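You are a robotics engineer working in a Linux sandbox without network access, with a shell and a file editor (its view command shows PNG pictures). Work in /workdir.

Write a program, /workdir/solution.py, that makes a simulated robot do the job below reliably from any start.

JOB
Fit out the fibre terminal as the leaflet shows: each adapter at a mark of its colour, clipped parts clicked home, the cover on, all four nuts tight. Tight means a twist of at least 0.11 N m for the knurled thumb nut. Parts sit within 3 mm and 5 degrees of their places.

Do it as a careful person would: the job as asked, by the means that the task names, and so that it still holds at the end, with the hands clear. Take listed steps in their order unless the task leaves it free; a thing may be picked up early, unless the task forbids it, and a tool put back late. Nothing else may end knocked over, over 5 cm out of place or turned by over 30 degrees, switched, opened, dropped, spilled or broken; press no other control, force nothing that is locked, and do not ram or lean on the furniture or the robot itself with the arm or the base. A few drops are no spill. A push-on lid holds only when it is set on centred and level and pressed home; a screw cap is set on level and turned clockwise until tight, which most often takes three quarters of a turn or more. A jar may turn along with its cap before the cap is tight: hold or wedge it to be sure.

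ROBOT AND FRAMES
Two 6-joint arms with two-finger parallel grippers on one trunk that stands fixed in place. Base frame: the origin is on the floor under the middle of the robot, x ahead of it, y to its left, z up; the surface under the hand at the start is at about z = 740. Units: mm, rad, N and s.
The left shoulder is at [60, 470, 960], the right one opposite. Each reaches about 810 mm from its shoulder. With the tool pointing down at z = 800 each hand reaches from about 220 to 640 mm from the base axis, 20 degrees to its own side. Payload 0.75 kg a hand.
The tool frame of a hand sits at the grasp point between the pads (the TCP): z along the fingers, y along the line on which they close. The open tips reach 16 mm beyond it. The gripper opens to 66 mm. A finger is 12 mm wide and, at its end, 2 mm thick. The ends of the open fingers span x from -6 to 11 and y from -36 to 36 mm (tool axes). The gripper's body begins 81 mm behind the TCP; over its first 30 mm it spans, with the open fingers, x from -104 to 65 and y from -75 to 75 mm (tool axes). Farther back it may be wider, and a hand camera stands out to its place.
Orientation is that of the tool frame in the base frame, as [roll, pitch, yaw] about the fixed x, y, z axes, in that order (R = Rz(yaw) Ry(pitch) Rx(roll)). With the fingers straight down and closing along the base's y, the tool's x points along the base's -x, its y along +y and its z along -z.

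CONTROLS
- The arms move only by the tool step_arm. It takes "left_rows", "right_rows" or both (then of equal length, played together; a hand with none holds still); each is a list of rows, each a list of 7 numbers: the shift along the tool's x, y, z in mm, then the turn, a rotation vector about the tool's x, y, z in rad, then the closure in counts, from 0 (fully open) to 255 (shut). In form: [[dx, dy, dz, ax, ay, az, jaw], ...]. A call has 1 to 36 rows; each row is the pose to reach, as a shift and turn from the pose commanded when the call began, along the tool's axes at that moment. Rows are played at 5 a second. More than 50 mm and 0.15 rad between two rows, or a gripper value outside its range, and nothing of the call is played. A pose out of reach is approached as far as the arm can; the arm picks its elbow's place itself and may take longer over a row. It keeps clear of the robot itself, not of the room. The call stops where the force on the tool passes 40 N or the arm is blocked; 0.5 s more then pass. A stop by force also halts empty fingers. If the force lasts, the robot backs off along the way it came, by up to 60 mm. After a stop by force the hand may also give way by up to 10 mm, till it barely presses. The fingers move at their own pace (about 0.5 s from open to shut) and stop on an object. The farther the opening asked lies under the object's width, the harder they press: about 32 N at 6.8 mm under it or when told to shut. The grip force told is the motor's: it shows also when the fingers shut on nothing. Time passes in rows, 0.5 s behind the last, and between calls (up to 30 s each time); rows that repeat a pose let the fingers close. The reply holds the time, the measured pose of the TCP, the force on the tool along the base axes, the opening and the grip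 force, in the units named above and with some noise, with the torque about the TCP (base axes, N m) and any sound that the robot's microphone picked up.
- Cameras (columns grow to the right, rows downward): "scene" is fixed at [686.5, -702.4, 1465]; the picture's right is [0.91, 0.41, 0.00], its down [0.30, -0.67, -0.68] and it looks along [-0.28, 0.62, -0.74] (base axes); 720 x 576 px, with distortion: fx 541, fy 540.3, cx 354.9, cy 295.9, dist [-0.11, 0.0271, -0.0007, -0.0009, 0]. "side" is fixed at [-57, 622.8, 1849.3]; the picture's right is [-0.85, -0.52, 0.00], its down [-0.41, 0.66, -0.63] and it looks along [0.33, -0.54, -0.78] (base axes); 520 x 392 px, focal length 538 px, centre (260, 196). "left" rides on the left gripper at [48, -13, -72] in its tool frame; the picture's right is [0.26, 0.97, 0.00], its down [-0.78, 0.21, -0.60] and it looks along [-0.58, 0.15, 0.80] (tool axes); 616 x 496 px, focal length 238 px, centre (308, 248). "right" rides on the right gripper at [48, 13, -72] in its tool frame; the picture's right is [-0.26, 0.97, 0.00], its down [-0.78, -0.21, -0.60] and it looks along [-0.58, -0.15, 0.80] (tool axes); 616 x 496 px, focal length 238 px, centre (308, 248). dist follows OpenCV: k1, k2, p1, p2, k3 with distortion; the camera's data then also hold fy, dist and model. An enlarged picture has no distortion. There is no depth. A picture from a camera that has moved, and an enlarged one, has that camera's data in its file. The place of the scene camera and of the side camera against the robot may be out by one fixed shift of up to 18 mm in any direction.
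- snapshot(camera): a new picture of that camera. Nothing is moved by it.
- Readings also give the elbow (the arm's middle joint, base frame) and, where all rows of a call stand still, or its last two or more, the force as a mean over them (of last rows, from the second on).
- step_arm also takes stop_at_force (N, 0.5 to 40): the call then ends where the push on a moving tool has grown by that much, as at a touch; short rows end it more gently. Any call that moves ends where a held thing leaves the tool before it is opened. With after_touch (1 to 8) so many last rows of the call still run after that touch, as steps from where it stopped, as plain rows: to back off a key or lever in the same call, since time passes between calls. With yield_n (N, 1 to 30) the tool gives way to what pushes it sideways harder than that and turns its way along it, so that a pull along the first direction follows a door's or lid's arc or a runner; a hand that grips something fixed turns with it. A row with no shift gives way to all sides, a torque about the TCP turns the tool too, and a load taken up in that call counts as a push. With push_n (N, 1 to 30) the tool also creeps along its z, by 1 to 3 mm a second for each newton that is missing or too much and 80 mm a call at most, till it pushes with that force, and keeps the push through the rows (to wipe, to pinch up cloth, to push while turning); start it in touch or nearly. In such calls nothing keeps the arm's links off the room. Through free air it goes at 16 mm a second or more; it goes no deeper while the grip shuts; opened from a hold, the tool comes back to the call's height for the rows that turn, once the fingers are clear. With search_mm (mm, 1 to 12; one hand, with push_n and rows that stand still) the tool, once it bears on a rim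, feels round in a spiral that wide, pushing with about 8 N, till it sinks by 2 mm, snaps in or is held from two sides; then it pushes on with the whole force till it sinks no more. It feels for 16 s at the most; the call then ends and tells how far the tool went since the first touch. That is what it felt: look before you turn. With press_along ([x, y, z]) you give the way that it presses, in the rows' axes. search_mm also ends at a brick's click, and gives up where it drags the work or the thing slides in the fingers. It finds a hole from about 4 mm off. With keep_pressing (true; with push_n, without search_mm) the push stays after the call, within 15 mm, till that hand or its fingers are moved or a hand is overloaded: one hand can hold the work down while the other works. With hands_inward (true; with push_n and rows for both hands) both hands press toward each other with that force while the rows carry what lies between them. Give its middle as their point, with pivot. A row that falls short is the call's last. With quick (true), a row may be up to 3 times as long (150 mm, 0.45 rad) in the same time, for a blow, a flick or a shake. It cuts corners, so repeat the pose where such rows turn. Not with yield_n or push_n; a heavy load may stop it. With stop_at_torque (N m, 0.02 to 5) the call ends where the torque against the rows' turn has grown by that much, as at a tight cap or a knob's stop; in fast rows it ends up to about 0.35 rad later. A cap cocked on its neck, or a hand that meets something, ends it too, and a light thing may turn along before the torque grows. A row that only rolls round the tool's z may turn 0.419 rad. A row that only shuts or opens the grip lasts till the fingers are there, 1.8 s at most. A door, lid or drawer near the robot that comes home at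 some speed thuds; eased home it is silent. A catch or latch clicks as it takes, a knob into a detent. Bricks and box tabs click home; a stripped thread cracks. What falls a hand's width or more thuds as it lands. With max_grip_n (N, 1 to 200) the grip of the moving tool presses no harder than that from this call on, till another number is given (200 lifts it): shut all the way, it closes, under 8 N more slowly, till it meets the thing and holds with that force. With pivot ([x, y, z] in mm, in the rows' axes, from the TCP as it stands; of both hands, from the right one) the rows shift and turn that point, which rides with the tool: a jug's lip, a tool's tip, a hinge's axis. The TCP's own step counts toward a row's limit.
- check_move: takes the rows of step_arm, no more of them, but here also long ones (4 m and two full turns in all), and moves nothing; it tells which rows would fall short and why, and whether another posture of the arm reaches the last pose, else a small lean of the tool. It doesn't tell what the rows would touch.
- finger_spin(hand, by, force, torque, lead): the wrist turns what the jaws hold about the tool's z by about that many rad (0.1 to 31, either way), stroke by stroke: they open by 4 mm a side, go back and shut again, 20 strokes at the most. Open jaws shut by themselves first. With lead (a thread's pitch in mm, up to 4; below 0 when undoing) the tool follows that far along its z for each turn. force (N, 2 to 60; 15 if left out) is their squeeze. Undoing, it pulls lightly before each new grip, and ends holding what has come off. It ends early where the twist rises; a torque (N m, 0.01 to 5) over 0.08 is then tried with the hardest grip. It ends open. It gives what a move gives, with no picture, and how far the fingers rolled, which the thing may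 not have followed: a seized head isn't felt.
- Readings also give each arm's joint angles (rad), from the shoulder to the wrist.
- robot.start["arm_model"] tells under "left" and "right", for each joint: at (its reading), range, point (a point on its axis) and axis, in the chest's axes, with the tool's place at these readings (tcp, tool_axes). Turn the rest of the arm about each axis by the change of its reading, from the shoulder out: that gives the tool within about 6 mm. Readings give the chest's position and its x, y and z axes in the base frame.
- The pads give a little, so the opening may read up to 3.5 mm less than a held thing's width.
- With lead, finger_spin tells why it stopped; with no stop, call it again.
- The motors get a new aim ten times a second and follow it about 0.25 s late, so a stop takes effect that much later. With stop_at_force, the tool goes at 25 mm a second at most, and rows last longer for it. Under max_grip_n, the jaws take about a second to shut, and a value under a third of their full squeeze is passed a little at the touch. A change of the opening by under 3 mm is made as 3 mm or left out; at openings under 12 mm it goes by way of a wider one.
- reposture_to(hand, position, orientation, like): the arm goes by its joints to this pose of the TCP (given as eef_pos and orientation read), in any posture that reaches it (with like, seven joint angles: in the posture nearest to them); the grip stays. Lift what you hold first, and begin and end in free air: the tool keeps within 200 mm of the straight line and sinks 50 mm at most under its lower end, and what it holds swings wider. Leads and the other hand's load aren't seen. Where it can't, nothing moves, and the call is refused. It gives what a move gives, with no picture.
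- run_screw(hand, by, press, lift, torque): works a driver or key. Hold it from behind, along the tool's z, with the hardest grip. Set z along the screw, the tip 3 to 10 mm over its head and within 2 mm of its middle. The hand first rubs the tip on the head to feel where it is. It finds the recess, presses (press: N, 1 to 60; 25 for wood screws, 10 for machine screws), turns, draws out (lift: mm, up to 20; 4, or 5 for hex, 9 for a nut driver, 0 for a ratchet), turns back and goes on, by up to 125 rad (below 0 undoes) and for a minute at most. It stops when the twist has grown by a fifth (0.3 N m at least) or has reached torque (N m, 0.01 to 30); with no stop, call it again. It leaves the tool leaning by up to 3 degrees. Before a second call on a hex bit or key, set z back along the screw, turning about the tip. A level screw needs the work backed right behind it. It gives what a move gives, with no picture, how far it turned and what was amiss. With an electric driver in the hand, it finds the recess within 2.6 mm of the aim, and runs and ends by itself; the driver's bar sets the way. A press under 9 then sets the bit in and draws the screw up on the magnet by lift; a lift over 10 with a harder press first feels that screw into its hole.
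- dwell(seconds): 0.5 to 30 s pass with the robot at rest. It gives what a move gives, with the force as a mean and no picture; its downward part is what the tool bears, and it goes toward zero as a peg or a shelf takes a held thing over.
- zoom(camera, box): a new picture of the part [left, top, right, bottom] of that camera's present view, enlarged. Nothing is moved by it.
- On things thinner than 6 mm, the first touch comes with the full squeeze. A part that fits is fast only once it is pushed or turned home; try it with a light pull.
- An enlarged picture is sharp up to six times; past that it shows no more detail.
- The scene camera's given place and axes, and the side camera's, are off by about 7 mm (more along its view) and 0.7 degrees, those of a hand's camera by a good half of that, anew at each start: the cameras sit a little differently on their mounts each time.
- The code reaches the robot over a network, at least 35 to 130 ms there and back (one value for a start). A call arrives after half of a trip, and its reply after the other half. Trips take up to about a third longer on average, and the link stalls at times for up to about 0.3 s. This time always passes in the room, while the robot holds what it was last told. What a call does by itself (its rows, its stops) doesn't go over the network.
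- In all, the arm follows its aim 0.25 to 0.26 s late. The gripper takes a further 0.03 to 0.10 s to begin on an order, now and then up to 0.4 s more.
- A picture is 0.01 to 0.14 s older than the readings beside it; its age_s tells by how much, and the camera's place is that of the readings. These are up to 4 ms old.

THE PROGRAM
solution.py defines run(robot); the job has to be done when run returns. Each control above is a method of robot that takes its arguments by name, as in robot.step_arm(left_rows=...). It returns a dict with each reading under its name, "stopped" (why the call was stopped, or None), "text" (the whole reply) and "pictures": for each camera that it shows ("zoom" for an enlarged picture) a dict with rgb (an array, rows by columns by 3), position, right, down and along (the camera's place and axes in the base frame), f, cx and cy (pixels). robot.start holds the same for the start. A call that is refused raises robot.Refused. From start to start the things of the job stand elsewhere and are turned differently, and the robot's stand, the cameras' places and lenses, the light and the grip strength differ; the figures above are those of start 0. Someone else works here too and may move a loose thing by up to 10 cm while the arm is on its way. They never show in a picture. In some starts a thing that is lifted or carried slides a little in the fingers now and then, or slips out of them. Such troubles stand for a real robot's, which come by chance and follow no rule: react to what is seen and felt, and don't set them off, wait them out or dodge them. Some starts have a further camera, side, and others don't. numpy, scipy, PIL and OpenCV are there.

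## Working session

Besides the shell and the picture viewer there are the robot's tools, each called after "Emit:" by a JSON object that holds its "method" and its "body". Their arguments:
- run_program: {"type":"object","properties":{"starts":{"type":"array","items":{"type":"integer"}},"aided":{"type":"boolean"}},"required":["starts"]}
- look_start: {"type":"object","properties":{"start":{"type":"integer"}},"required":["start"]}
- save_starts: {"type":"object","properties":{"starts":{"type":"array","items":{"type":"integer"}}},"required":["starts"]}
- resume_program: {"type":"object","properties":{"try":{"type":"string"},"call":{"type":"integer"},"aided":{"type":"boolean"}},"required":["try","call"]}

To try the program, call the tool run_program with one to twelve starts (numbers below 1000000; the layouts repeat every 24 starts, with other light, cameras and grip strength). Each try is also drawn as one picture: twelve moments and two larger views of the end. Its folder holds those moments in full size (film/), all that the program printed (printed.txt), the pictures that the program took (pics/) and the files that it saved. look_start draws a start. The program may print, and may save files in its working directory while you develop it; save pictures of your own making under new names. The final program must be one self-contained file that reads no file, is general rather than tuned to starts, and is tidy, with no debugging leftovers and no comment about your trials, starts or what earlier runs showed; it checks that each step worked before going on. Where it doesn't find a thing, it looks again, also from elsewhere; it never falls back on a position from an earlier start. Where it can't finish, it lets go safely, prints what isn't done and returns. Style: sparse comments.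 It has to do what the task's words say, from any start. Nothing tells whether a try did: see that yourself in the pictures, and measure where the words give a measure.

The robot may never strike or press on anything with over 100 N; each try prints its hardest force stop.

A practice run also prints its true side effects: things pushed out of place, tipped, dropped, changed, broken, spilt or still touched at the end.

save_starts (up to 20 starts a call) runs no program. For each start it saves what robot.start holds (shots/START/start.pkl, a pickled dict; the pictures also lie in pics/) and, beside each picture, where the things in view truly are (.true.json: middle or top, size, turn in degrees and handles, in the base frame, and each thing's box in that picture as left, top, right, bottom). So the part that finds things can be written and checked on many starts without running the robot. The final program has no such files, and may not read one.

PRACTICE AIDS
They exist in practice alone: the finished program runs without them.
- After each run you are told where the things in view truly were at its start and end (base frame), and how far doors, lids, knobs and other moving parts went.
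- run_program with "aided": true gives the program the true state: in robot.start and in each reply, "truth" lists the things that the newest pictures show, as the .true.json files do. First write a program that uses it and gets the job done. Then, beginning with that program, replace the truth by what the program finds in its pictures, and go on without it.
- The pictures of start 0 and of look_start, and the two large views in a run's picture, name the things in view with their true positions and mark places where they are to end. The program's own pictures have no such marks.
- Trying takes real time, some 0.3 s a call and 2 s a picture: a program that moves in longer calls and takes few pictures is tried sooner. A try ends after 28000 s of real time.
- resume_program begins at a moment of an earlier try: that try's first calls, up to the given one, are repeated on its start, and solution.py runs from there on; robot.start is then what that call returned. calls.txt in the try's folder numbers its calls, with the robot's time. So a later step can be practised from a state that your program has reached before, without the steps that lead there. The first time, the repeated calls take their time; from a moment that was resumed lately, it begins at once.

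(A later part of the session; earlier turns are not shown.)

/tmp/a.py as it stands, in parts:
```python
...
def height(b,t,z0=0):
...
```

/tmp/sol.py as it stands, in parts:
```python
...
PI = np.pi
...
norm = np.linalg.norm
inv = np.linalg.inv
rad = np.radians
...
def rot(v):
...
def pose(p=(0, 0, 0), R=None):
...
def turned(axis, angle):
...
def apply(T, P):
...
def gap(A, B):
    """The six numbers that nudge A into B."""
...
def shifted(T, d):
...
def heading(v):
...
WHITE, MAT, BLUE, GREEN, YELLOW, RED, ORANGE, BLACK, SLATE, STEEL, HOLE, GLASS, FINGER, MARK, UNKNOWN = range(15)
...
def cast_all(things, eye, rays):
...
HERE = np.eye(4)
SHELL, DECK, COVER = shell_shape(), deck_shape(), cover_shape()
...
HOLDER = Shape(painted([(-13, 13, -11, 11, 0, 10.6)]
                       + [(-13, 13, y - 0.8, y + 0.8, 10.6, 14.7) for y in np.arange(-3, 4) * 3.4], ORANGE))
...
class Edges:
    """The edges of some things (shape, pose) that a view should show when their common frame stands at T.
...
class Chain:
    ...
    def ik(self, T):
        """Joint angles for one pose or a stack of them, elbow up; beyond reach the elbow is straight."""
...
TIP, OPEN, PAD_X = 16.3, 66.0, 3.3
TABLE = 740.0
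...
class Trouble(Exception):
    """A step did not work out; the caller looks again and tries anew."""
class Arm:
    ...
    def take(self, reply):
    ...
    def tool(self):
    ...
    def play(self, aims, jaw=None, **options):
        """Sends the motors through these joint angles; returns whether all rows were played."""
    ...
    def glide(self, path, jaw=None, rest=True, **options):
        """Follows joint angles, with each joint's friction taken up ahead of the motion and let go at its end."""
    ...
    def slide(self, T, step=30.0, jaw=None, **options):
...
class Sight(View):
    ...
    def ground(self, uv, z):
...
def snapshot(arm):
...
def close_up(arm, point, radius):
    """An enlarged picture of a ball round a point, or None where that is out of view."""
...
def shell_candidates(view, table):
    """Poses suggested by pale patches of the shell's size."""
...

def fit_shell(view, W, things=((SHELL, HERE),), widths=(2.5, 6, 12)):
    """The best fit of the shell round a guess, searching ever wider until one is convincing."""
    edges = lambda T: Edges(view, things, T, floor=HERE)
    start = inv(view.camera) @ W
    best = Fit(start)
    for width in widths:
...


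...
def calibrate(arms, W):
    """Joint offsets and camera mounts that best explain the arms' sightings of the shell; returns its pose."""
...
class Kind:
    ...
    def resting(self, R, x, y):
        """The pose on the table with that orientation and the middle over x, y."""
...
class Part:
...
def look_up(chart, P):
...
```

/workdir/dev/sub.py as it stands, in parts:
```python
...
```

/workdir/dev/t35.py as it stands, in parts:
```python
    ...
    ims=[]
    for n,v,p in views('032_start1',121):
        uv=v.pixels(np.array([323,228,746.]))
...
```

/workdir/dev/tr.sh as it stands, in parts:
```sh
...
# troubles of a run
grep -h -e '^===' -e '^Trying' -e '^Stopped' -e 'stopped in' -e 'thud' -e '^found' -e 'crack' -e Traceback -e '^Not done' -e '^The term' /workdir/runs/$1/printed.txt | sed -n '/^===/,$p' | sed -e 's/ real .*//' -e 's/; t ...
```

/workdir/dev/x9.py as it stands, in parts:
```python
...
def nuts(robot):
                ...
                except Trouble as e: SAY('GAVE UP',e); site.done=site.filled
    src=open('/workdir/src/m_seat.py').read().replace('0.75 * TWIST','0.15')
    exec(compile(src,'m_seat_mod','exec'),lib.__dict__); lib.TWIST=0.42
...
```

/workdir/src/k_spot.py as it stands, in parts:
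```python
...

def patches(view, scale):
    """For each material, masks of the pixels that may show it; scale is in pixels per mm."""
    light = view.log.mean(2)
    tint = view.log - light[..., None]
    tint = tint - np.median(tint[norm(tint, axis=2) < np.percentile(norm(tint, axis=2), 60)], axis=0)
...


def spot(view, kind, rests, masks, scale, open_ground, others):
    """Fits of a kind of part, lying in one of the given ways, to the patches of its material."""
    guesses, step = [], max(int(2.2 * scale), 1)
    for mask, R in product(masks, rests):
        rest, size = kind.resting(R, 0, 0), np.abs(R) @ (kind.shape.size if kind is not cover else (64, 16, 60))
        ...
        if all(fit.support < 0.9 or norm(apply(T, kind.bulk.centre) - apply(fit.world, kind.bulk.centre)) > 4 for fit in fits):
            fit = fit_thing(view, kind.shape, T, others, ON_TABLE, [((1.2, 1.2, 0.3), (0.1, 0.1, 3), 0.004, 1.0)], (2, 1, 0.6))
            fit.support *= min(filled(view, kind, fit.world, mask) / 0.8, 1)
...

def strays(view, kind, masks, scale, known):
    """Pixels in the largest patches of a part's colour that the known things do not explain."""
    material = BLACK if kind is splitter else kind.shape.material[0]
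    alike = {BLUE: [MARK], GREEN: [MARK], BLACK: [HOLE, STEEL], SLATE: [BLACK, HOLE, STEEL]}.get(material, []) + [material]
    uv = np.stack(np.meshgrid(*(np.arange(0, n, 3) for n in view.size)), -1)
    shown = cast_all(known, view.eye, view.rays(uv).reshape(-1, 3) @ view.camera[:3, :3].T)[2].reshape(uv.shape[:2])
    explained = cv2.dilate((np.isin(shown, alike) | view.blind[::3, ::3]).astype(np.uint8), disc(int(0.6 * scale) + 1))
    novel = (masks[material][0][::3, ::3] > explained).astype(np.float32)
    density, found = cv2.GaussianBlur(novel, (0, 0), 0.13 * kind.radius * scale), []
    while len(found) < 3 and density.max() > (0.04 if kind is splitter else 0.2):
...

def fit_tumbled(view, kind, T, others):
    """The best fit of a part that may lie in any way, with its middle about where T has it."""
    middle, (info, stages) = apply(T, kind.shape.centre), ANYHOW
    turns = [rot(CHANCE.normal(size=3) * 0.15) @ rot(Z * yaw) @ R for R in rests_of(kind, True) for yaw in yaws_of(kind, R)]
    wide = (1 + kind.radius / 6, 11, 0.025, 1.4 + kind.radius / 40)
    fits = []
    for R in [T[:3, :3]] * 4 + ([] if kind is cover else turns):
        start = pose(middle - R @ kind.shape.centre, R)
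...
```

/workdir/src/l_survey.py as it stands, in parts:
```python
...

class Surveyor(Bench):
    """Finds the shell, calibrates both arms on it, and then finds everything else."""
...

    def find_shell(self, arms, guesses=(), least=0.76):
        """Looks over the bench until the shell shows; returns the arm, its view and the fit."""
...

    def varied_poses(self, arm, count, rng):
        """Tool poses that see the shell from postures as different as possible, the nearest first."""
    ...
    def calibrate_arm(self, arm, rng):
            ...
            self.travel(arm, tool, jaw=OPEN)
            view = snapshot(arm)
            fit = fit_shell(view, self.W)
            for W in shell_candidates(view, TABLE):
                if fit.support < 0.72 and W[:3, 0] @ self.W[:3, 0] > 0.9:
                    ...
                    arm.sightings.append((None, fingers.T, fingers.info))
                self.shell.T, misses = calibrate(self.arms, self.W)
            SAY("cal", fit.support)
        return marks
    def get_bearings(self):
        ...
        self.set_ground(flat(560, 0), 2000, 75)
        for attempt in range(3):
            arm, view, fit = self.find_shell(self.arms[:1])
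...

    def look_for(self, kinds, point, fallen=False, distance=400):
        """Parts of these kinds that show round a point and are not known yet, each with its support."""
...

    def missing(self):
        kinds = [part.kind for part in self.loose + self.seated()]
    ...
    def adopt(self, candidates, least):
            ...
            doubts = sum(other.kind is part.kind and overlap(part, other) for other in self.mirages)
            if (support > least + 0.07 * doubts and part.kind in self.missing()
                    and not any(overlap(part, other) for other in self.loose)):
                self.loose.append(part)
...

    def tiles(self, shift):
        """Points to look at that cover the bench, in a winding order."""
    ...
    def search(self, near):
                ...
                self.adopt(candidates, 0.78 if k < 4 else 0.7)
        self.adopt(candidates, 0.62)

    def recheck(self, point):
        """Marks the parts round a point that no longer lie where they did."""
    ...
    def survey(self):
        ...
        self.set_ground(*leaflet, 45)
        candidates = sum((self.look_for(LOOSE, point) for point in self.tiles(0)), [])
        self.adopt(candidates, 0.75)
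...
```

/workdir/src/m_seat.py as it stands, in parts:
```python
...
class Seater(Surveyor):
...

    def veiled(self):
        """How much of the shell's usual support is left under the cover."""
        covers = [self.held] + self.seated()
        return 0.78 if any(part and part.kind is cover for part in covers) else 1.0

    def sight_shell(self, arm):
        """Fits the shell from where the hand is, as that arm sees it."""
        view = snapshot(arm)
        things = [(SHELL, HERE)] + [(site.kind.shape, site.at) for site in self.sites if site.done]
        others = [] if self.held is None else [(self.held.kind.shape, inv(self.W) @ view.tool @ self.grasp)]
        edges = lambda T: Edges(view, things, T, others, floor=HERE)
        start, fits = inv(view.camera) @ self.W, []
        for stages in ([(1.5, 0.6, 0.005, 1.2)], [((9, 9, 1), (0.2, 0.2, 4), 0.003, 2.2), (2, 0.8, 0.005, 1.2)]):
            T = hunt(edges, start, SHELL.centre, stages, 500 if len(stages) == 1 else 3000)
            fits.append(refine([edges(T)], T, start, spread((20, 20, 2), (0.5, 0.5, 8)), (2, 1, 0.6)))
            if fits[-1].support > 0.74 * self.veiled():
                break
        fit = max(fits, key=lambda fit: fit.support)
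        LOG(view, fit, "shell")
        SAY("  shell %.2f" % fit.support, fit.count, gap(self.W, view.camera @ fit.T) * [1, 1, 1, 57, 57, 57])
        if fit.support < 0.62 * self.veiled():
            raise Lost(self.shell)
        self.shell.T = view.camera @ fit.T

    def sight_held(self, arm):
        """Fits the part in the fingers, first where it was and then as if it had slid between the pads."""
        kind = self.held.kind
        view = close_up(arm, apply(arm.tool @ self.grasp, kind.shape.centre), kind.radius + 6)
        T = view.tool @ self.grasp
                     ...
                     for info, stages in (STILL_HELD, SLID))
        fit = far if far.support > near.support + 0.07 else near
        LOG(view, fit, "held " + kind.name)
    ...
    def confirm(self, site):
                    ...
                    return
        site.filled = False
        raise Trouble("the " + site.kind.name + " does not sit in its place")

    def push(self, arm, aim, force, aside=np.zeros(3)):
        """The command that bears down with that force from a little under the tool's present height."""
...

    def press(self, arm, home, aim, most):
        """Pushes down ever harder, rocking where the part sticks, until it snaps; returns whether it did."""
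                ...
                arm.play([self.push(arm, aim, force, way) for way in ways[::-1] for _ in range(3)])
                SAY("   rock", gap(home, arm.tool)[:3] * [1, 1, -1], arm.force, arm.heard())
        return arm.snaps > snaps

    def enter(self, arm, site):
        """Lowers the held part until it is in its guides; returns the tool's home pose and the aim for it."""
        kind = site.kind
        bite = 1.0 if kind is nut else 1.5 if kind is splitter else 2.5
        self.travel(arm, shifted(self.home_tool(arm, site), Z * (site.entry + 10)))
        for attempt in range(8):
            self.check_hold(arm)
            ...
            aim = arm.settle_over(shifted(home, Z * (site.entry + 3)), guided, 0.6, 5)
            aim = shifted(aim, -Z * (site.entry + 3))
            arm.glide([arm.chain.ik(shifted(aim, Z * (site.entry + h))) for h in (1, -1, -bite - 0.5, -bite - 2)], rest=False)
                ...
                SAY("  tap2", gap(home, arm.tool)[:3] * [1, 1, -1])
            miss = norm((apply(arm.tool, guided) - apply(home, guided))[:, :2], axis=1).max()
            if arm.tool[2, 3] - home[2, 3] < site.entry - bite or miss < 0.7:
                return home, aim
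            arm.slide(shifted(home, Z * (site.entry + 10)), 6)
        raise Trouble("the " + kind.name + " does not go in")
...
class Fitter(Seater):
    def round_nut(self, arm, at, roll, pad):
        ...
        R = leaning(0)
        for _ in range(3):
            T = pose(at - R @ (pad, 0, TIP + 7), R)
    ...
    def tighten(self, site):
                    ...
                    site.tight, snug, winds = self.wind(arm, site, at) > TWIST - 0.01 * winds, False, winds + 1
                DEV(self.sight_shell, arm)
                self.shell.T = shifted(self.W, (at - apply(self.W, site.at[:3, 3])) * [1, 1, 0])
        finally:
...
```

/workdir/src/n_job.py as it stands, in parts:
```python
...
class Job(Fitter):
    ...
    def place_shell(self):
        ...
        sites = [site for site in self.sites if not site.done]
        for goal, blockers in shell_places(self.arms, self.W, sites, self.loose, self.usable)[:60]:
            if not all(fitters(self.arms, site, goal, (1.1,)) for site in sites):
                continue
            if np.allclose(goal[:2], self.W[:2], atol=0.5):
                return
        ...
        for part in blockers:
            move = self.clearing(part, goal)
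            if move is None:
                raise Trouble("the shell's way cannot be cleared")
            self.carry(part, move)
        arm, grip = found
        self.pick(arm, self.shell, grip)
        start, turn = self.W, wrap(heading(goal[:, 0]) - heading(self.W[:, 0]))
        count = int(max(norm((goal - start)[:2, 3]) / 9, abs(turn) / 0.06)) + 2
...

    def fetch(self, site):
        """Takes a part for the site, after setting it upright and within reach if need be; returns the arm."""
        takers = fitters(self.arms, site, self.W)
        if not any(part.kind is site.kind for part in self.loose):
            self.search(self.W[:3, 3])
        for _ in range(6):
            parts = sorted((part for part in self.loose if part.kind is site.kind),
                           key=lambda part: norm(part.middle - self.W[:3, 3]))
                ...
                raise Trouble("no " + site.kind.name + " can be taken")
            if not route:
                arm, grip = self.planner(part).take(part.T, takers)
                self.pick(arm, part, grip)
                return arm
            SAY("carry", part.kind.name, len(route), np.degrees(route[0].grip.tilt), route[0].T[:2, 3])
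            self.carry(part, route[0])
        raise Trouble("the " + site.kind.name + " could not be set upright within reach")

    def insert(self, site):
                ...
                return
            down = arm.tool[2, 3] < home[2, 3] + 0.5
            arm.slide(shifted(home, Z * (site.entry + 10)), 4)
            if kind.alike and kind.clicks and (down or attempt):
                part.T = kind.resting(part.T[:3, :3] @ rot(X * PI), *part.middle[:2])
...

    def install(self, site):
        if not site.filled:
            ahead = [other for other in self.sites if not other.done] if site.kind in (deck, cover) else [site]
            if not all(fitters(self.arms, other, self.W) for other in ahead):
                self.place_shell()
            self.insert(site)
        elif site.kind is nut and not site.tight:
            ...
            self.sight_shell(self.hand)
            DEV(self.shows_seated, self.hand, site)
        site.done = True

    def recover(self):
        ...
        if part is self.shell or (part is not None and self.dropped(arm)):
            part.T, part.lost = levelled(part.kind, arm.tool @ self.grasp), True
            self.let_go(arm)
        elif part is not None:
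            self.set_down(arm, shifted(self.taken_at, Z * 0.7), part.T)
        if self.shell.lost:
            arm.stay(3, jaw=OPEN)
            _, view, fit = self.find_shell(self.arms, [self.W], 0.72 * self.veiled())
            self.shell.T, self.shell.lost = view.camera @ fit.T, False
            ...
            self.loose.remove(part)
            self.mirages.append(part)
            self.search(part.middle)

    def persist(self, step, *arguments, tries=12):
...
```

```bash
cd /workdir/dev; cat > e901.py <<'EOF'
from sub import sub
s=open('/workdir/src/l_survey.py').read()
a=s.index('    def find_shell(self'); b=s.index('    def varied_poses')
s=s[:a]+'''    def veiled(self):
        """How much of the shell's usual support is left under the cover."""
        covers = [self.held] + self.seated()
        return 0.78 if any(part and part.kind is cover for part in covers) else 1.0

    def fitted_out(self):
        """The shell and what sits firmly in it, and the things in it that only hide these."""
        inside = [(site.kind.shape, site.at) for site in self.sites if site.done]
        return [(SHELL, HERE)] + [t for t in inside if t[0] is not HOLDER], [t for t in inside if t[0] is HOLDER]

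    def find_shell(self, arms, guesses=()):
        """Looks over the bench until the shell shows; returns the arm, its view and the fit."""
        best = (0.62 * self.veiled(), None)
        for dx, dy in ((0, 0), (0, 120), (0, -120), (90, 60), (-90, -60), (-90, 200), (90, -200)):
            found = self.outlook(arms, self.W[:3, 3] + (dx, dy, 0), 340, yaws=(0, 0.5, -0.5))
            if found is not None and best[0] < (0.72 if guesses else 0.76) * self.veiled():
                self.travel(*found, jaw=OPEN)
                view = snapshot(self.hand)
                for W in shell_candidates(view, TABLE) + list(guesses):
                    fit = fit_shell(view, W, *self.fitted_out(), widths=(2.5, 6))
                    SAY("first", fit.support, fit.count)
                    if fit.count > 150 and fit.support > best[0]:
                        best = fit.support, (self.hand, view, fit)
        if best[1] is None:
            raise Trouble("the shell is nowhere to be seen")
        return best[1]

'''+s[b:]
a=s.index('    def look_for(self'); b=s.index('    def missing(self')
s=s[:a]+'''    def overlook(self, point, distance):
        """An enlarged picture of the bench round a point, with its patches, or None where no hand gets there."""
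        found = self.outlook(self.arms, point, distance, yaws=(0, 0.3, -0.3))
        found = found or self.outlook(self.arms, point, distance - 70)
        if found is None:
            return None
        self.travel(*found, jaw=OPEN)
        view = close_up(self.hand, point, 0.34 * distance)
        view.scale, view.known = view.f / norm(point - view.eye), self.around(point, within=200)
        view.masks = patches(view)
        return view

    def outside_shell(self, part):
        return shell_distance(apply(part.T, part.kind.hull), self.W[None, :2, 3], heading(self.W[:, :1])).min() > -2

    def lying(self, view, kinds, fallen=False):
        """Parts of these kinds that lie on the table in a view and are not known yet, each with its support."""
        known = self.relief().fine

        def open_ground(P):
            sight = P[:, None] + (view.eye - P)[:, None] * np.linspace(0, 0.6, 12)[:, None]
            hidden = (look_up(known, sight) > np.maximum(sight[..., 2], self.ground.min()) + 1).any(1)
            return ~hidden & (P[:, 0] < 780) & (np.abs(P[:, 1]) < 620)

        found = [(fit.support, Part(kind, levelled(kind, fit.world))) for kind in kinds
                 for fit in spot(view, kind, rests_of(kind, fallen), open_ground)]
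        return [(support, part) for support, part in found if support > 0.45 and self.outside_shell(part)
                and not any(overlap(part, other) for other in self.loose)]

    def second_looks(self, found, fallen=False):
        """The best of these finds, the doubtful ones fitted again in pictures of their own."""
        results = []
        for support, part in sorted(found, key=lambda c: -c[0]):
            kind = part.kind
            if any(other.kind is kind and overlap(part, other) for _, other in results) or len(results) > 3:
                continue
            view = close_up(self.hand, part.middle, kind.radius + 14) if support < 0.9 else None
            if view is not None:
                fit = fit_lying(view, kind, part.T, rests_of(kind, fallen), self.around(part.middle))
                LOG(view, fit, "second %.2f %s" % (support, kind.name))
                SAY("  second look", kind.name, support, fit.support, part.middle)
                support, part = (support + 2 * fit.support) / 3, Part(kind, levelled(kind, fit.world))
            results.append((support, part))
        return results

    def perching(self, view, kind, guesses):
        """Parts of a kind that lie on or against other things, at stray patches of their colour or near the guesses."""
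        heights, found = self.relief().fine, []
        for uv in strays(view, kind):
            ray = view.ground(uv, TABLE + np.arange(70.0, 0, -1)[:, None]) - Z * kind.shape.size.min() / 2
            meets = ray[:, 2] < look_up(heights, ray) - 3
            guesses = guesses + [pose(ray[meets.argmax() if meets.any() else -1] + Z * kind.shape.size.min() / 2)]
        for T in guesses:
            middle = apply(T, kind.shape.centre) if T[0, 0] != 1 else T[:3, 3]
            close = close_up(self.hand, middle, 1.5 * kind.shape.size.max() / 2 + 12)
            if close is not None and not any(support > 0.8 for support, _ in found):
                fit = fit_tumbled(close, kind, middle, T[:3, :3], self.around(middle))
                LOG(close, fit, "perched " + kind.name)
                part = Part(kind, fit.world)
                part.perched = not (lies_flat(kind, part.T) and self.outside_shell(part))
                part.T = part.T if part.perched else levelled(kind, part.T)
                SAY("  tumbled", kind.name, fit.support, part.middle, part.T[2, :3], part.perched)
                if all(norm(part.middle - other.middle) > kind.shape.size.min() / 2 for other in self.parts()[1:]):
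                    found.append((fit.support, part))
        return found

'''+s[b:]
a=s.index('    def tiles(self'); b=s.index('    def recheck(self')
s=s[:a]+'''    def tiles(self, xs, reach):
        """Points to look at that cover the bench, in a winding order."""
        return [np.array([x, self.centre_y + y, TABLE]) for k, y in enumerate(range(-reach, reach + 1, 200))
                for x in xs[::(-1) ** k]]

    def search(self, kind, last=None):
        """Looks for a missing part round where it last was, then in the shell and all over the bench."""
        near, candidates = np.r_[(self.shell if last is None else last).middle[:2], TABLE], []
        ring = [near + 90 * rot(Z * a)[0] for a in np.arange(4) * PI / 2]
        tiles = sorted(self.tiles(*COARSE) + self.tiles(*FINE), key=lambda point: norm(point - near))
        for k, point in enumerate([near] + ring + [self.W[:3, 3]] + tiles):
            view = self.overlook(point, 300 if k < 6 else 370) if kind in self.missing() else None
            if view is not None:
                candidates += self.second_looks(self.lying(view, [kind], True), True)
                self.adopt(candidates, 0.78 if k < 5 else 0.7)
                if kind in self.missing() and k < 6:
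                    candidates += self.perching(view, kind, [last.T] if last and k == 0 else [])
                    self.adopt(candidates, 0.78)
        self.adopt(candidates, 0.62)

'''+s[b:]
a=s.index('        candidates = sum((self.look_for'); b=s.index('        self.adopt(candidates, 0.62)\n        self.set_ground')
s=s[:a]+'''        views = (self.overlook(point, 400) for point in self.tiles(*COARSE))
        candidates = [found for view in views if view for found in self.lying(view, LOOSE)]
        self.adopt(candidates, 0.8)
        doubtful = [np.r_[part.middle[:2], TABLE] for support, part in sorted(candidates, key=lambda c: -c[0])
                    if part.kind in self.missing() and not any(overlap(part, other) for other in self.loose)]
        for point in doubtful[:4] + self.tiles(*FINE):
            view = self.overlook(point, 350) if self.missing() else None
            if view is not None:
                candidates += self.second_looks(self.lying(view, self.missing()))
                self.adopt(candidates, 0.8)
'''+s[b:]
s=s.replace('''class Surveyor(Bench):''','''COARSE, FINE = ((280, 450, 620), 300), ((240, 365, 535, 660), 400)


class Surveyor(Bench):''')
open('/workdir/src/l_survey.py','w').write(s)

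sub('g_eye.py','''def fit_shell(view, W, things=((SHELL, HERE),), widths=(2.5, 6, 12)):''','''def fit_shell(view, W, things=((SHELL, HERE),), others=(), widths=(2.5, 6, 12)):''')
sub('g_eye.py','''    edges = lambda T: Edges(view, things, T, floor=HERE)
    start = inv(view.camera) @ W
''','''    edges = lambda T: Edges(view, things, T, others, floor=HERE)
    start = inv(view.camera) @ W
''')
sub('k_spot.py','''def patches(view, scale):
    """For each material, masks of the pixels that may show it; scale is in pixels per mm."""
    light = view.log.mean(2)
''','''def patches(view):
    """For each material, masks of the pixels that may show it; the view's scale is in pixels per mm."""
    light, scale = view.log.mean(2), view.scale
''')
sub('k_spot.py','''def spot(view, kind, rests, masks, scale, open_ground, others):
    """Fits of a kind of part, lying in one of the given ways, to the patches of its material."""
    guesses, step = [], max(int(2.2 * scale), 1)
    for mask, R in product(masks, rests):''','''def spot(view, kind, rests, open_ground):
    """Fits of a kind of part, lying in one of the given ways, to the patches of its material."""
    guesses, scale, step = [], view.scale, max(int(2.2 * view.scale), 1)
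    for mask, R in product(view.masks[kind.shape.material[0]], rests):''')
sub('k_spot.py','fit_thing(view, kind.shape, T, others, ON_TABLE, [((1.2','fit_thing(view, kind.shape, T, view.known, ON_TABLE, [((1.2')
sub('k_spot.py','''def strays(view, kind, masks, scale, known):
    """Pixels in the largest patches of a part's colour that the known things do not explain."""
    material = BLACK if kind is splitter else kind.shape.material[0]
''','''def fit_lying(view, kind, T, rests, others):
    """The best fit of a part that lies on the table in one of the given ways, about where T has it."""
    middle, along = apply(T, kind.bulk.centre), heading(T[:3, np.abs(T[2, :2]).argmin()])
    starts = [T] + [kind.resting(rot(Z * (along - heading(R[:, np.abs(R[2, :2]).argmin()]))) @ R, *middle[:2]) for R in rests]
    stages = (((5, 5, 0.3), (0.1, 0.1, 9), 0.002, 1.8),) + NEARBY
    return max((fit_thing(view, kind.shape, start, others, ON_TABLE, stages) for start in starts), key=lambda fit: fit.support)


def strays(view, kind):
    """Pixels in the largest patches of a part's colour that the known things do not explain."""
    material, scale = BLACK if kind is splitter else kind.shape.material[0], view.scale
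''')
sub('k_spot.py','cast_all(known, view.eye','cast_all(view.known, view.eye')
sub('k_spot.py','novel = (masks[material]','novel = (view.masks[material]')
sub('k_spot.py','''def fit_tumbled(view, kind, T, others):
    """The best fit of a part that may lie in any way, with its middle about where T has it."""
    middle, (info, stages) = apply(T, kind.shape.centre), ANYHOW
''','''def fit_tumbled(view, kind, middle, likely, others):
    """The best fit of a part that may lie in any way about that middle, most likely with the given orientation."""
    info, stages = ANYHOW
''')
sub('k_spot.py','for R in [T[:3, :3]] * 4 + (','for R in [likely] * 4 + (')
sub('l_survey.py','''    def perching(self, view, kind, guesses):
        """Parts of a kind that lie on or against other things, at stray patches of their colour or near the guesses."""
        heights, found = self.relief().fine, []
        for uv in strays(view, kind):
            ray = view.ground(uv, TABLE + np.arange(70.0, 0, -1)[:, None]) - Z * kind.shape.size.min() / 2
            meets = ray[:, 2] < look_up(heights, ray) - 3
            guesses = guesses + [pose(ray[meets.argmax() if meets.any() else -1] + Z * kind.shape.size.min() / 2)]
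        for T in guesses:
            middle = apply(T, kind.shape.centre) if T[0, 0] != 1 else T[:3, 3]
            close = close_up(self.hand, middle, 1.5 * kind.shape.size.max() / 2 + 12)
            if close is not None and not any(support > 0.8 for support, _ in found):
                fit = fit_tumbled(close, kind, middle, T[:3, :3], self.around(middle))
''','''    def perching(self, view, kind, last, under_last):
        """Parts of a kind that may lie on or against other things: at stray patches of their colour, or under the last place."""
        heights, half, found = self.relief().fine, kind.shape.size.min() / 2, []
        levels = TABLE + half + np.arange(60.0, -1, -1)[:, None]
        lines = [view.ground(uv, levels) for uv in strays(view, kind)]
        lines += [apply(last.T, kind.shape.centre) * [1, 1, 0] + Z * levels] if under_last else []
        for line in lines:
            middle = line[np.r_[line[:-1, 2] < look_up(heights, line[:-1]) + half - 3, True].argmax()]
            close = None if any(support > 0.8 for support, _ in found) else close_up(self.hand, middle, 1.3 * kind.radius + 12)
            if close is not None:
                fit = fit_tumbled(close, kind, middle, last.T[:3, :3], self.around(middle))
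''')
sub('l_survey.py','''    def search(self, kind, last=None):
        """Looks for a missing part round where it last was, then in the shell and all over the bench."""
        near, candidates = np.r_[(self.shell if last is None else last).middle[:2], TABLE], []
''','''    def search(self, last):
        """Looks for a missing part round where it last was, then in the shell and all over the bench."""
        kind, near, candidates = last.kind, np.r_[last.middle[:2], TABLE], []
''')
sub('l_survey.py','self.perching(view, kind, [last.T] if last and k == 0 else [])','self.perching(view, kind, last, k == 0)')

# seating
sub('m_seat.py','''    def veiled(self):
        """How much of the shell's usual support is left under the cover."""
        covers = [self.held] + self.seated()
        return 0.78 if any(part and part.kind is cover for part in covers) else 1.0

''','')
sub('m_seat.py','''        view = snapshot(arm)
        things = [(SHELL, HERE)] + [(site.kind.shape, site.at) for site in self.sites if site.done]
        others = [] if self.held is None else''','''        view, (things, others) = snapshot(arm), self.fitted_out()
        others += [] if self.held is None else''')
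sub('m_seat.py','fit = far if far.support > near.support + 0.07 else near','fit = far if far.support > near.support + (0.12 if kind is splitter else 0.07) else near')
sub('m_seat.py','''        site.filled = False
        raise Trouble("the " + site.kind.name + " does not sit in its place")
''','''        site.filled = False
        self.loose.append(Part(site.kind, self.W @ site.at))
        raise Lost(self.loose[-1])
''')
sub('m_seat.py','''    def press(self, arm, home, aim, most):''','''    def wriggle(self, arm, aim):
        """Eases a part that has caught high up and bears down on it again from other sides; returns whether it sinks."""
        caught = arm.tool[2, 3]
        aim = shifted(aim, Z * (caught - aim[2, 3]))
        tip = pose(apply(aim, Z * TIP))
        for lean, k, sign in product((0, 1), (0, 1), (1, -1)):
            axis = sign * self.W[:3, k]
            moved = tip @ turned(axis, rad(3)) @ inv(tip) @ aim if lean else shifted(aim, 1.5 * axis)
            arm.glide([arm.chain.ik(shifted(moved, Z * 2.5))] * 2, rest=False)
            for _ in range(2):
                arm.play([self.push(arm, moved, 3)] * 2)
            SAY("   wriggle", lean, k, sign, arm.tool[2, 3] - caught)
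            if arm.tool[2, 3] < caught - 1.5:
                return True
        return False

    def press(self, arm, home, aim, most):''')
sub('m_seat.py','''                SAY("   rock", gap(home, arm.tool)[:3] * [1, 1, -1], arm.force, arm.heard())
        return arm.snaps > snaps
''','''                SAY("   rock", gap(home, arm.tool)[:3] * [1, 1, -1], arm.force, arm.heard())
            if arm.snaps > snaps or (height() > 5 and not self.wriggle(arm, aim)):
                break
        return arm.snaps > snaps
''')
sub('m_seat.py','''        kind = site.kind
        bite = 1.0 if kind is nut else 1.5 if kind is splitter else 2.5
''','''        kind, bias = site.kind, np.zeros(3)
        bite = 1.0 if kind is nut else 1.5 if kind is splitter else 2.5
''')
sub('m_seat.py','aim = shifted(aim, -Z * (site.entry + 3))','aim = shifted(aim, bias - Z * (site.entry + 3))')
sub('m_seat.py','''            miss = norm((apply(arm.tool, guided) - apply(home, guided))[:, :2], axis=1).max()
            if arm.tool[2, 3] - home[2, 3] < site.entry - bite or miss < 0.7:
                return home, aim
''','''            miss = (apply(arm.tool, guided) - apply(home, guided)) * [1, 1, 0]
            if arm.tool[2, 3] - home[2, 3] < site.entry - bite or norm(miss, axis=1).max() < 0.7:
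                return home, aim
            bias = np.clip(bias - 0.4 * miss.mean(0), -1.5, 1.5)
''')
sub('m_seat.py','''                DEV(self.sight_shell, arm)
''','')

# job
sub('n_job.py','''        for goal, blockers in shell_places(self.arms, self.W, sites, self.loose, self.usable)[:60]:
            if not all(fitters(self.arms, site, goal, (1.1,)) for site in sites):
                continue
''','''        self.rescue()
        places = shell_places(self.arms, self.W, sites, self.loose, self.usable)[:60]
        for limit, (goal, blockers) in product((1.1, 1.3, 3), places):
            if not all(fitters(self.arms, site, goal, (limit,)) for site in sites):
                continue
''')
sub('n_job.py','''            move = self.clearing(part, goal)
            if move is None:
                raise Trouble("the shell's way cannot be cleared")
            self.carry(part, move)
        arm, grip = found
        self.pick(arm, self.shell, grip)
''','''            moves = (self.clearing(part, goal) for _ in range(3))
            if not any(move and self.carry(part, move) for move in moves):
                raise Trouble("the shell's way cannot be cleared")
        arm, grip = found
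        if not self.pick(arm, self.shell, grip):
            raise Trouble("the shell stands a little differently")
''')
sub('n_job.py','''    def fetch(self, site):''','''    def rescue(self):
        """Lays what has fallen on other things back on the table, unless it has fallen into its place."""
        site = next(site for site in self.sites if not site.done)
        for part in [part for part in self.loose if part.perched]:
            kind, place = part.kind, Part(site.kind, self.W @ site.at)
            off, R = part.middle - place.middle, place.T[:3, :3].T @ part.T[:3, :3]
            if (kind is site.kind and not kind.clicks and not site.filled and norm(off[:2]) < 2.5
                    and off[2] < (site.entry + 1 if kind is nut else 2.5) and R[2, 2] > 0.99
                    and (kind.round or abs(R[0, 0]) > 0.99)):
                site.filled = True
                self.loose.remove(part)
                continue
            options = (self.planner(part).moves(part.T, self.arms, tip) for tip in (False, False, False, True))
            if not any(moves and self.carry(part, moves[0]) for moves in options):
                raise Trouble("the fallen " + kind.name + " cannot be taken")

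    def fetch(self, site):''')
sub('n_job.py','''        if not any(part.kind is site.kind for part in self.loose):
            self.search(self.W[:3, 3])
        for _ in range(6):
''','''        for _ in range(14):
''')
sub('n_job.py','''            if not route:
                arm, grip = self.planner(part).take(part.T, takers)
                self.pick(arm, part, grip)
                return arm
            SAY("carry", part.kind.name, len(route), np.degrees(route[0].grip.tilt), route[0].T[:2, 3])
            self.carry(part, route[0])
''','''            if route:
                SAY("carry", part.kind.name, len(route), np.degrees(route[0].grip.tilt), route[0].T[:2, 3])
                self.carry(part, route[0])
            else:
                arm, grip = self.planner(part).take(part.T, takers) or (None, None)
                if arm and self.pick(arm, part, grip):
                    return arm
''')
sub('n_job.py','''            down = arm.tool[2, 3] < home[2, 3] + 0.5
            arm.slide(shifted(home, Z * (site.entry + 10)), 4)
            if kind.alike and kind.clicks and (down or attempt):''','''            height = arm.tool[2, 3] - home[2, 3]
            arm.slide(shifted(home, Z * (site.entry + 10)), 4)
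            if kind.alike and kind.clicks and height < (4 if attempt else 0.5):''')
sub('n_job.py','''    def install(self, site):
        if not site.filled:
''','''    def install(self, site):
        if not site.filled and not any(part.kind is site.kind for part in self.loose):
            self.search(Part(site.kind, self.W @ site.at))
        self.rescue()
        if not site.filled:
''')
sub('n_job.py','''            DEV(self.shows_seated, self.hand, site)
''','')
sub('n_job.py','''            part.T, part.lost = levelled(part.kind, arm.tool @ self.grasp), True
''','''            part.T, part.lost = arm.tool @ self.grasp, True
            if part is self.shell:
                part.T = levelled(shell_kind, part.T)
''')
sub('n_job.py','self.set_down(arm, shifted(self.taken_at, Z * 0.7), part.T)','self.set_down(arm, shifted(self.taken_at, Z * 0.7))')
sub('n_job.py','self.find_shell(self.arms, [self.W], 0.72 * self.veiled())','self.find_shell(self.arms, [self.W])')
sub('n_job.py','''            self.mirages.append(part)
            self.search(part.middle)
''','''            self.search(part)
''')
EOF
python3 e901.py && cd .. && python3 dev/build.py /tmp/sol.py
```

```text
2272 lines; longest 131
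unused run
unused local calibrate_arm misses
unused local get_bearings attempt
unused local survey support
unused local enter attempt
```

```bash
cd /workdir/dev; ls ../shots | tr '\n' ' '; cat > e902.py <<'EOF'
from sub import sub
sub('l_survey.py','heading(self.W[:, :1])).min() > -2','heading(self.W[:, :1])).min() > 0.3')
sub('l_survey.py','''            if (support > least + 0.07 * doubts and part.kind in self.missing()
                    and not any(overlap(part, other) for other in self.loose)):''','''            rivals = [other for other in self.loose if other.kind is part.kind or not part.perched]
            if support > least + 0.07 * doubts and part.kind in self.missing() and not any(overlap(part, o) for o in rivals):''')
sub('l_survey.py','self.shell.T, misses = calibrate(self.arms, self.W)\n            SAY("cal"','self.shell.T, _ = calibrate(self.arms, self.W)\n            SAY("cal"')
sub('l_survey.py','for attempt in range(3):','for _ in range(3):')
sub('l_survey.py','TABLE] for support, part in sorted','TABLE] for _, part in sorted')
sub('m_seat.py','for attempt in range(8):','for _ in range(8):')
EOF
python3 e902.py
cat >> x8.py <<'EOF'
def which(robot):
    p=np.array(robot.start['right_eef_pos'])
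    for d in glob.glob('/workdir/shots/*'):
        s=pickle.load(open(d+'/start.pkl','rb'))
        if norm(np.array(s['right_eef_pos'])-p)<1.5 and norm(np.array(s['left_eef_pos'])-robot.start['left_eef_pos'])<1.5: return int(d.split('/')[-1])
class Clumsy(Proxy):
    """drops held parts on purpose"""
    job=None; rate=0.3; rng=np.random.default_rng(5); last=-99
    def step_arm(s,**a):
        f=Proxy.__getattr__(s,'step_arm'); j=s.job
        key=[k for k in a if k.endswith('_rows')][0]; rows=a[key]
        if j and j.held is not None and j.held.kind not in (shell_kind,) and len(rows)>9 and key.startswith(j.hand.name) and norm(rows[-1][:2])>60 and s.n>s.last+100 and s.rng.random()<s.rate:
            k=int(s.rng.uniform(0.45,0.95)*len(rows)); s.last=s.n
            wide=int(255*(1-min(j.hand.opening+14,66)/66))
            r=f(**{key:rows[:k-2]+[x[:6]+[wide] for x in rows[k-2:k]]+[rows[k-1][:6]+[wide]]})
            r=f(**{key:[[0]*6+[255]]*3})
            r['stopped']='the held thing left the tool'
            SAY('INJECTED drop',j.held.kind.name,'row',k,'of',len(rows),r[j.hand.name+'_eef_pos'],'in shell',apply(inv(j.W),r[j.hand.name+'_eef_pos']))
            return r
        return f(**a)
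def mixed(clumsy):
    def run(robot):
        w=which(robot); SAY('start',w)
        if w not in clumsy: return full(robot)
        p=Clumsy(robot); p.rng=np.random.default_rng(w); init=Job.__init__
        def spy(s,r): init(s,r); p.job=s
        Job.__init__=spy
        try: lib.run(p)
        except Exception: traceback.print_exc(file=sys.stdout)
        SAY('END real',time.time()-T0); print('\n'*1500)
    return run
EOF
sed -i "s/-e '^found' /-e '^found' -e '^INJECTED' /" tr.sh
cat > ../solution.py <<'EOF'
import sys; sys.path.insert(0,'/workdir/dev')
from x8 import mixed
run=mixed((5,6))
EOF
cat > t40.py <<'EOF'
from t35 import *
from t34 import job_of
import time
b=job_of(1,np.random.default_rng(0)); keep=b.loose; b.loose=[p for p in keep if p.kind is not splitter]
for n,v,p in views('032_start1',121):
    if n not in (97,): continue
    point=np.array([323,228,740.]); v.scale=v.f/norm(v.eye-point); v.known=b.around(point,within=200); v.masks=patches(v)
    t=time.time(); L=b.lying(v,[splitter],True); print([(round(s,2),q.middle) for s,q in L],time.time()-t)
    for s,q in L:
        t=time.time(); f=fit_lying(v,splitter,q.T,rests_of(splitter,True),[]); print(f.support,f.world[:3,3],time.time()-t)
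    print(strays(v,splitter))
    import lib
    lib.close_up=lambda *a:v
    t=time.time(); print([(s,q.middle,q.perched) for s,q in b.perching(v,splitter,Part(splitter,pose((325,225,800))),True)],time.time()-t)
EOF
cd /tmp && PYTHONPATH=/workdir/dev python3 /workdir/dev/t40.py
```

```text
0 1 10 11 12 13 14 15 16 17 18 19 2 3 4 5 6 7 8 9 Traceback (most recent call last):
  File "/workdir/dev/t40.py", line 1, in <module>
    from t35 import *
  File "/workdir/dev/t35.py", line 1, in <module>
    from lib import *
  File "/workdir/dev/lib.py", line 3, in <module>
    exec(compile(open(_f).read(),_f,'exec'),globals())
    ~~~~^^^^^^^^^^^^^^^^^^^^^^^^^^^^^^^^^^^^^^^^^^^^^^
  File "/workdir/src/a_geom.py", line 4, in <module>
    import cv2
ModuleNotFoundError: No module named 'cv2'
```

```bash
cd /tmp; echo $PYTHONPATH; python3 /workdir/dev/t40.py
```

```text
[(np.float64(0.81), array([327.74, 222.43, 746.  ])), (0.84, array([327.74, 222.43, 746.  ])), (0.61, array([327.91, 223.48, 747.05])), (0.61, array([327.92, 223.49, 747.05]))] 1.1570606231689453
0.8429226354567542 [329.35 229.6  746.46] 0.4178919792175293
0.8429226354567542 [329.35 229.6  746.46] 0.37544703483581543
0.8417821848942023 [329.36 229.6  746.46] 0.3734474182128906
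0.8431745877015392 [329.35 229.61 746.46] 0.374481201171875
[array([0, 0]), array([615, 456]), array([183,   0])]
  tumbled splitter 0.77 [169.58   0.31 751.59] [0.49 0.16 0.86] True
  tumbled splitter 0.81 [450.97 375.44 766.8 ] [-0.46  0.43  0.78] True
[(np.float64(0.7705302374599183), array([169.58,   0.31, 751.59]), True), (np.float64(0.8087129868752185), array([450.97, 375.44, 766.8 ]), True)] 1.6973795890808105
```

```bash
cd /workdir/dev; cat > e903.py <<'EOF'
from sub import sub
sub('k_spot.py','''def strays(view, kind):
    """Pixels in the largest patches of a part's colour that the known things do not explain."""''','''def strays(view, kind, region):
    """Pixels in a region's largest patches of a part's colour that the known things do not explain."""''')
sub('k_spot.py','''[::3, ::3] > explained).astype(np.float32)''','''[::3, ::3] > explained) * region(view.ground(uv, TABLE + 12))''')
sub('k_spot.py','cv2.GaussianBlur(novel, (0, 0)','cv2.GaussianBlur(novel.astype(np.float32), (0, 0)')
sub('l_survey.py','''        heights, half, found = self.relief().fine, kind.shape.size.min() / 2, []
''','''        relief, half, found = self.relief(), kind.shape.size.min() / 2, []
        cramped = lambda P: look_up(self.usable, P) * (look_up(relief.room, P) < kind.radius)
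''')
sub('l_survey.py','strays(view, kind)]','strays(view, kind, cramped)]')
sub('l_survey.py','look_up(heights, line[:-1])','look_up(relief.fine, line[:-1])')
EOF
python3 e903.py; sed -i 's/print(strays(v,splitter))//' t40.py; cd /tmp; python3 /workdir/dev/t40.py | tail -4
```

```text
  tumbled splitter 0.58 [362.65 142.56 825.53] [ 0.89 -0.12  0.44] True
  tumbled splitter 0.54 [313.13  25.73 813.02] [ 0.89 -0.26  0.38] True
  tumbled splitter 0.87 [326.75 221.39 749.87] [ 0.01  0.99 -0.11] True
[(np.float64(0.3866355943283799), array([327.48,   3.57, 754.03]), True), (np.float64(0.582362776198496), array([362.65, 142.56, 825.53]), True), (np.float64(0.5369002086488535), array([313.13,  25.73, 813.02]), True), (np.float64(0.8669428122965692), array([326.75, 221.39, 749.87]), True)] 4.3334009647369385
```

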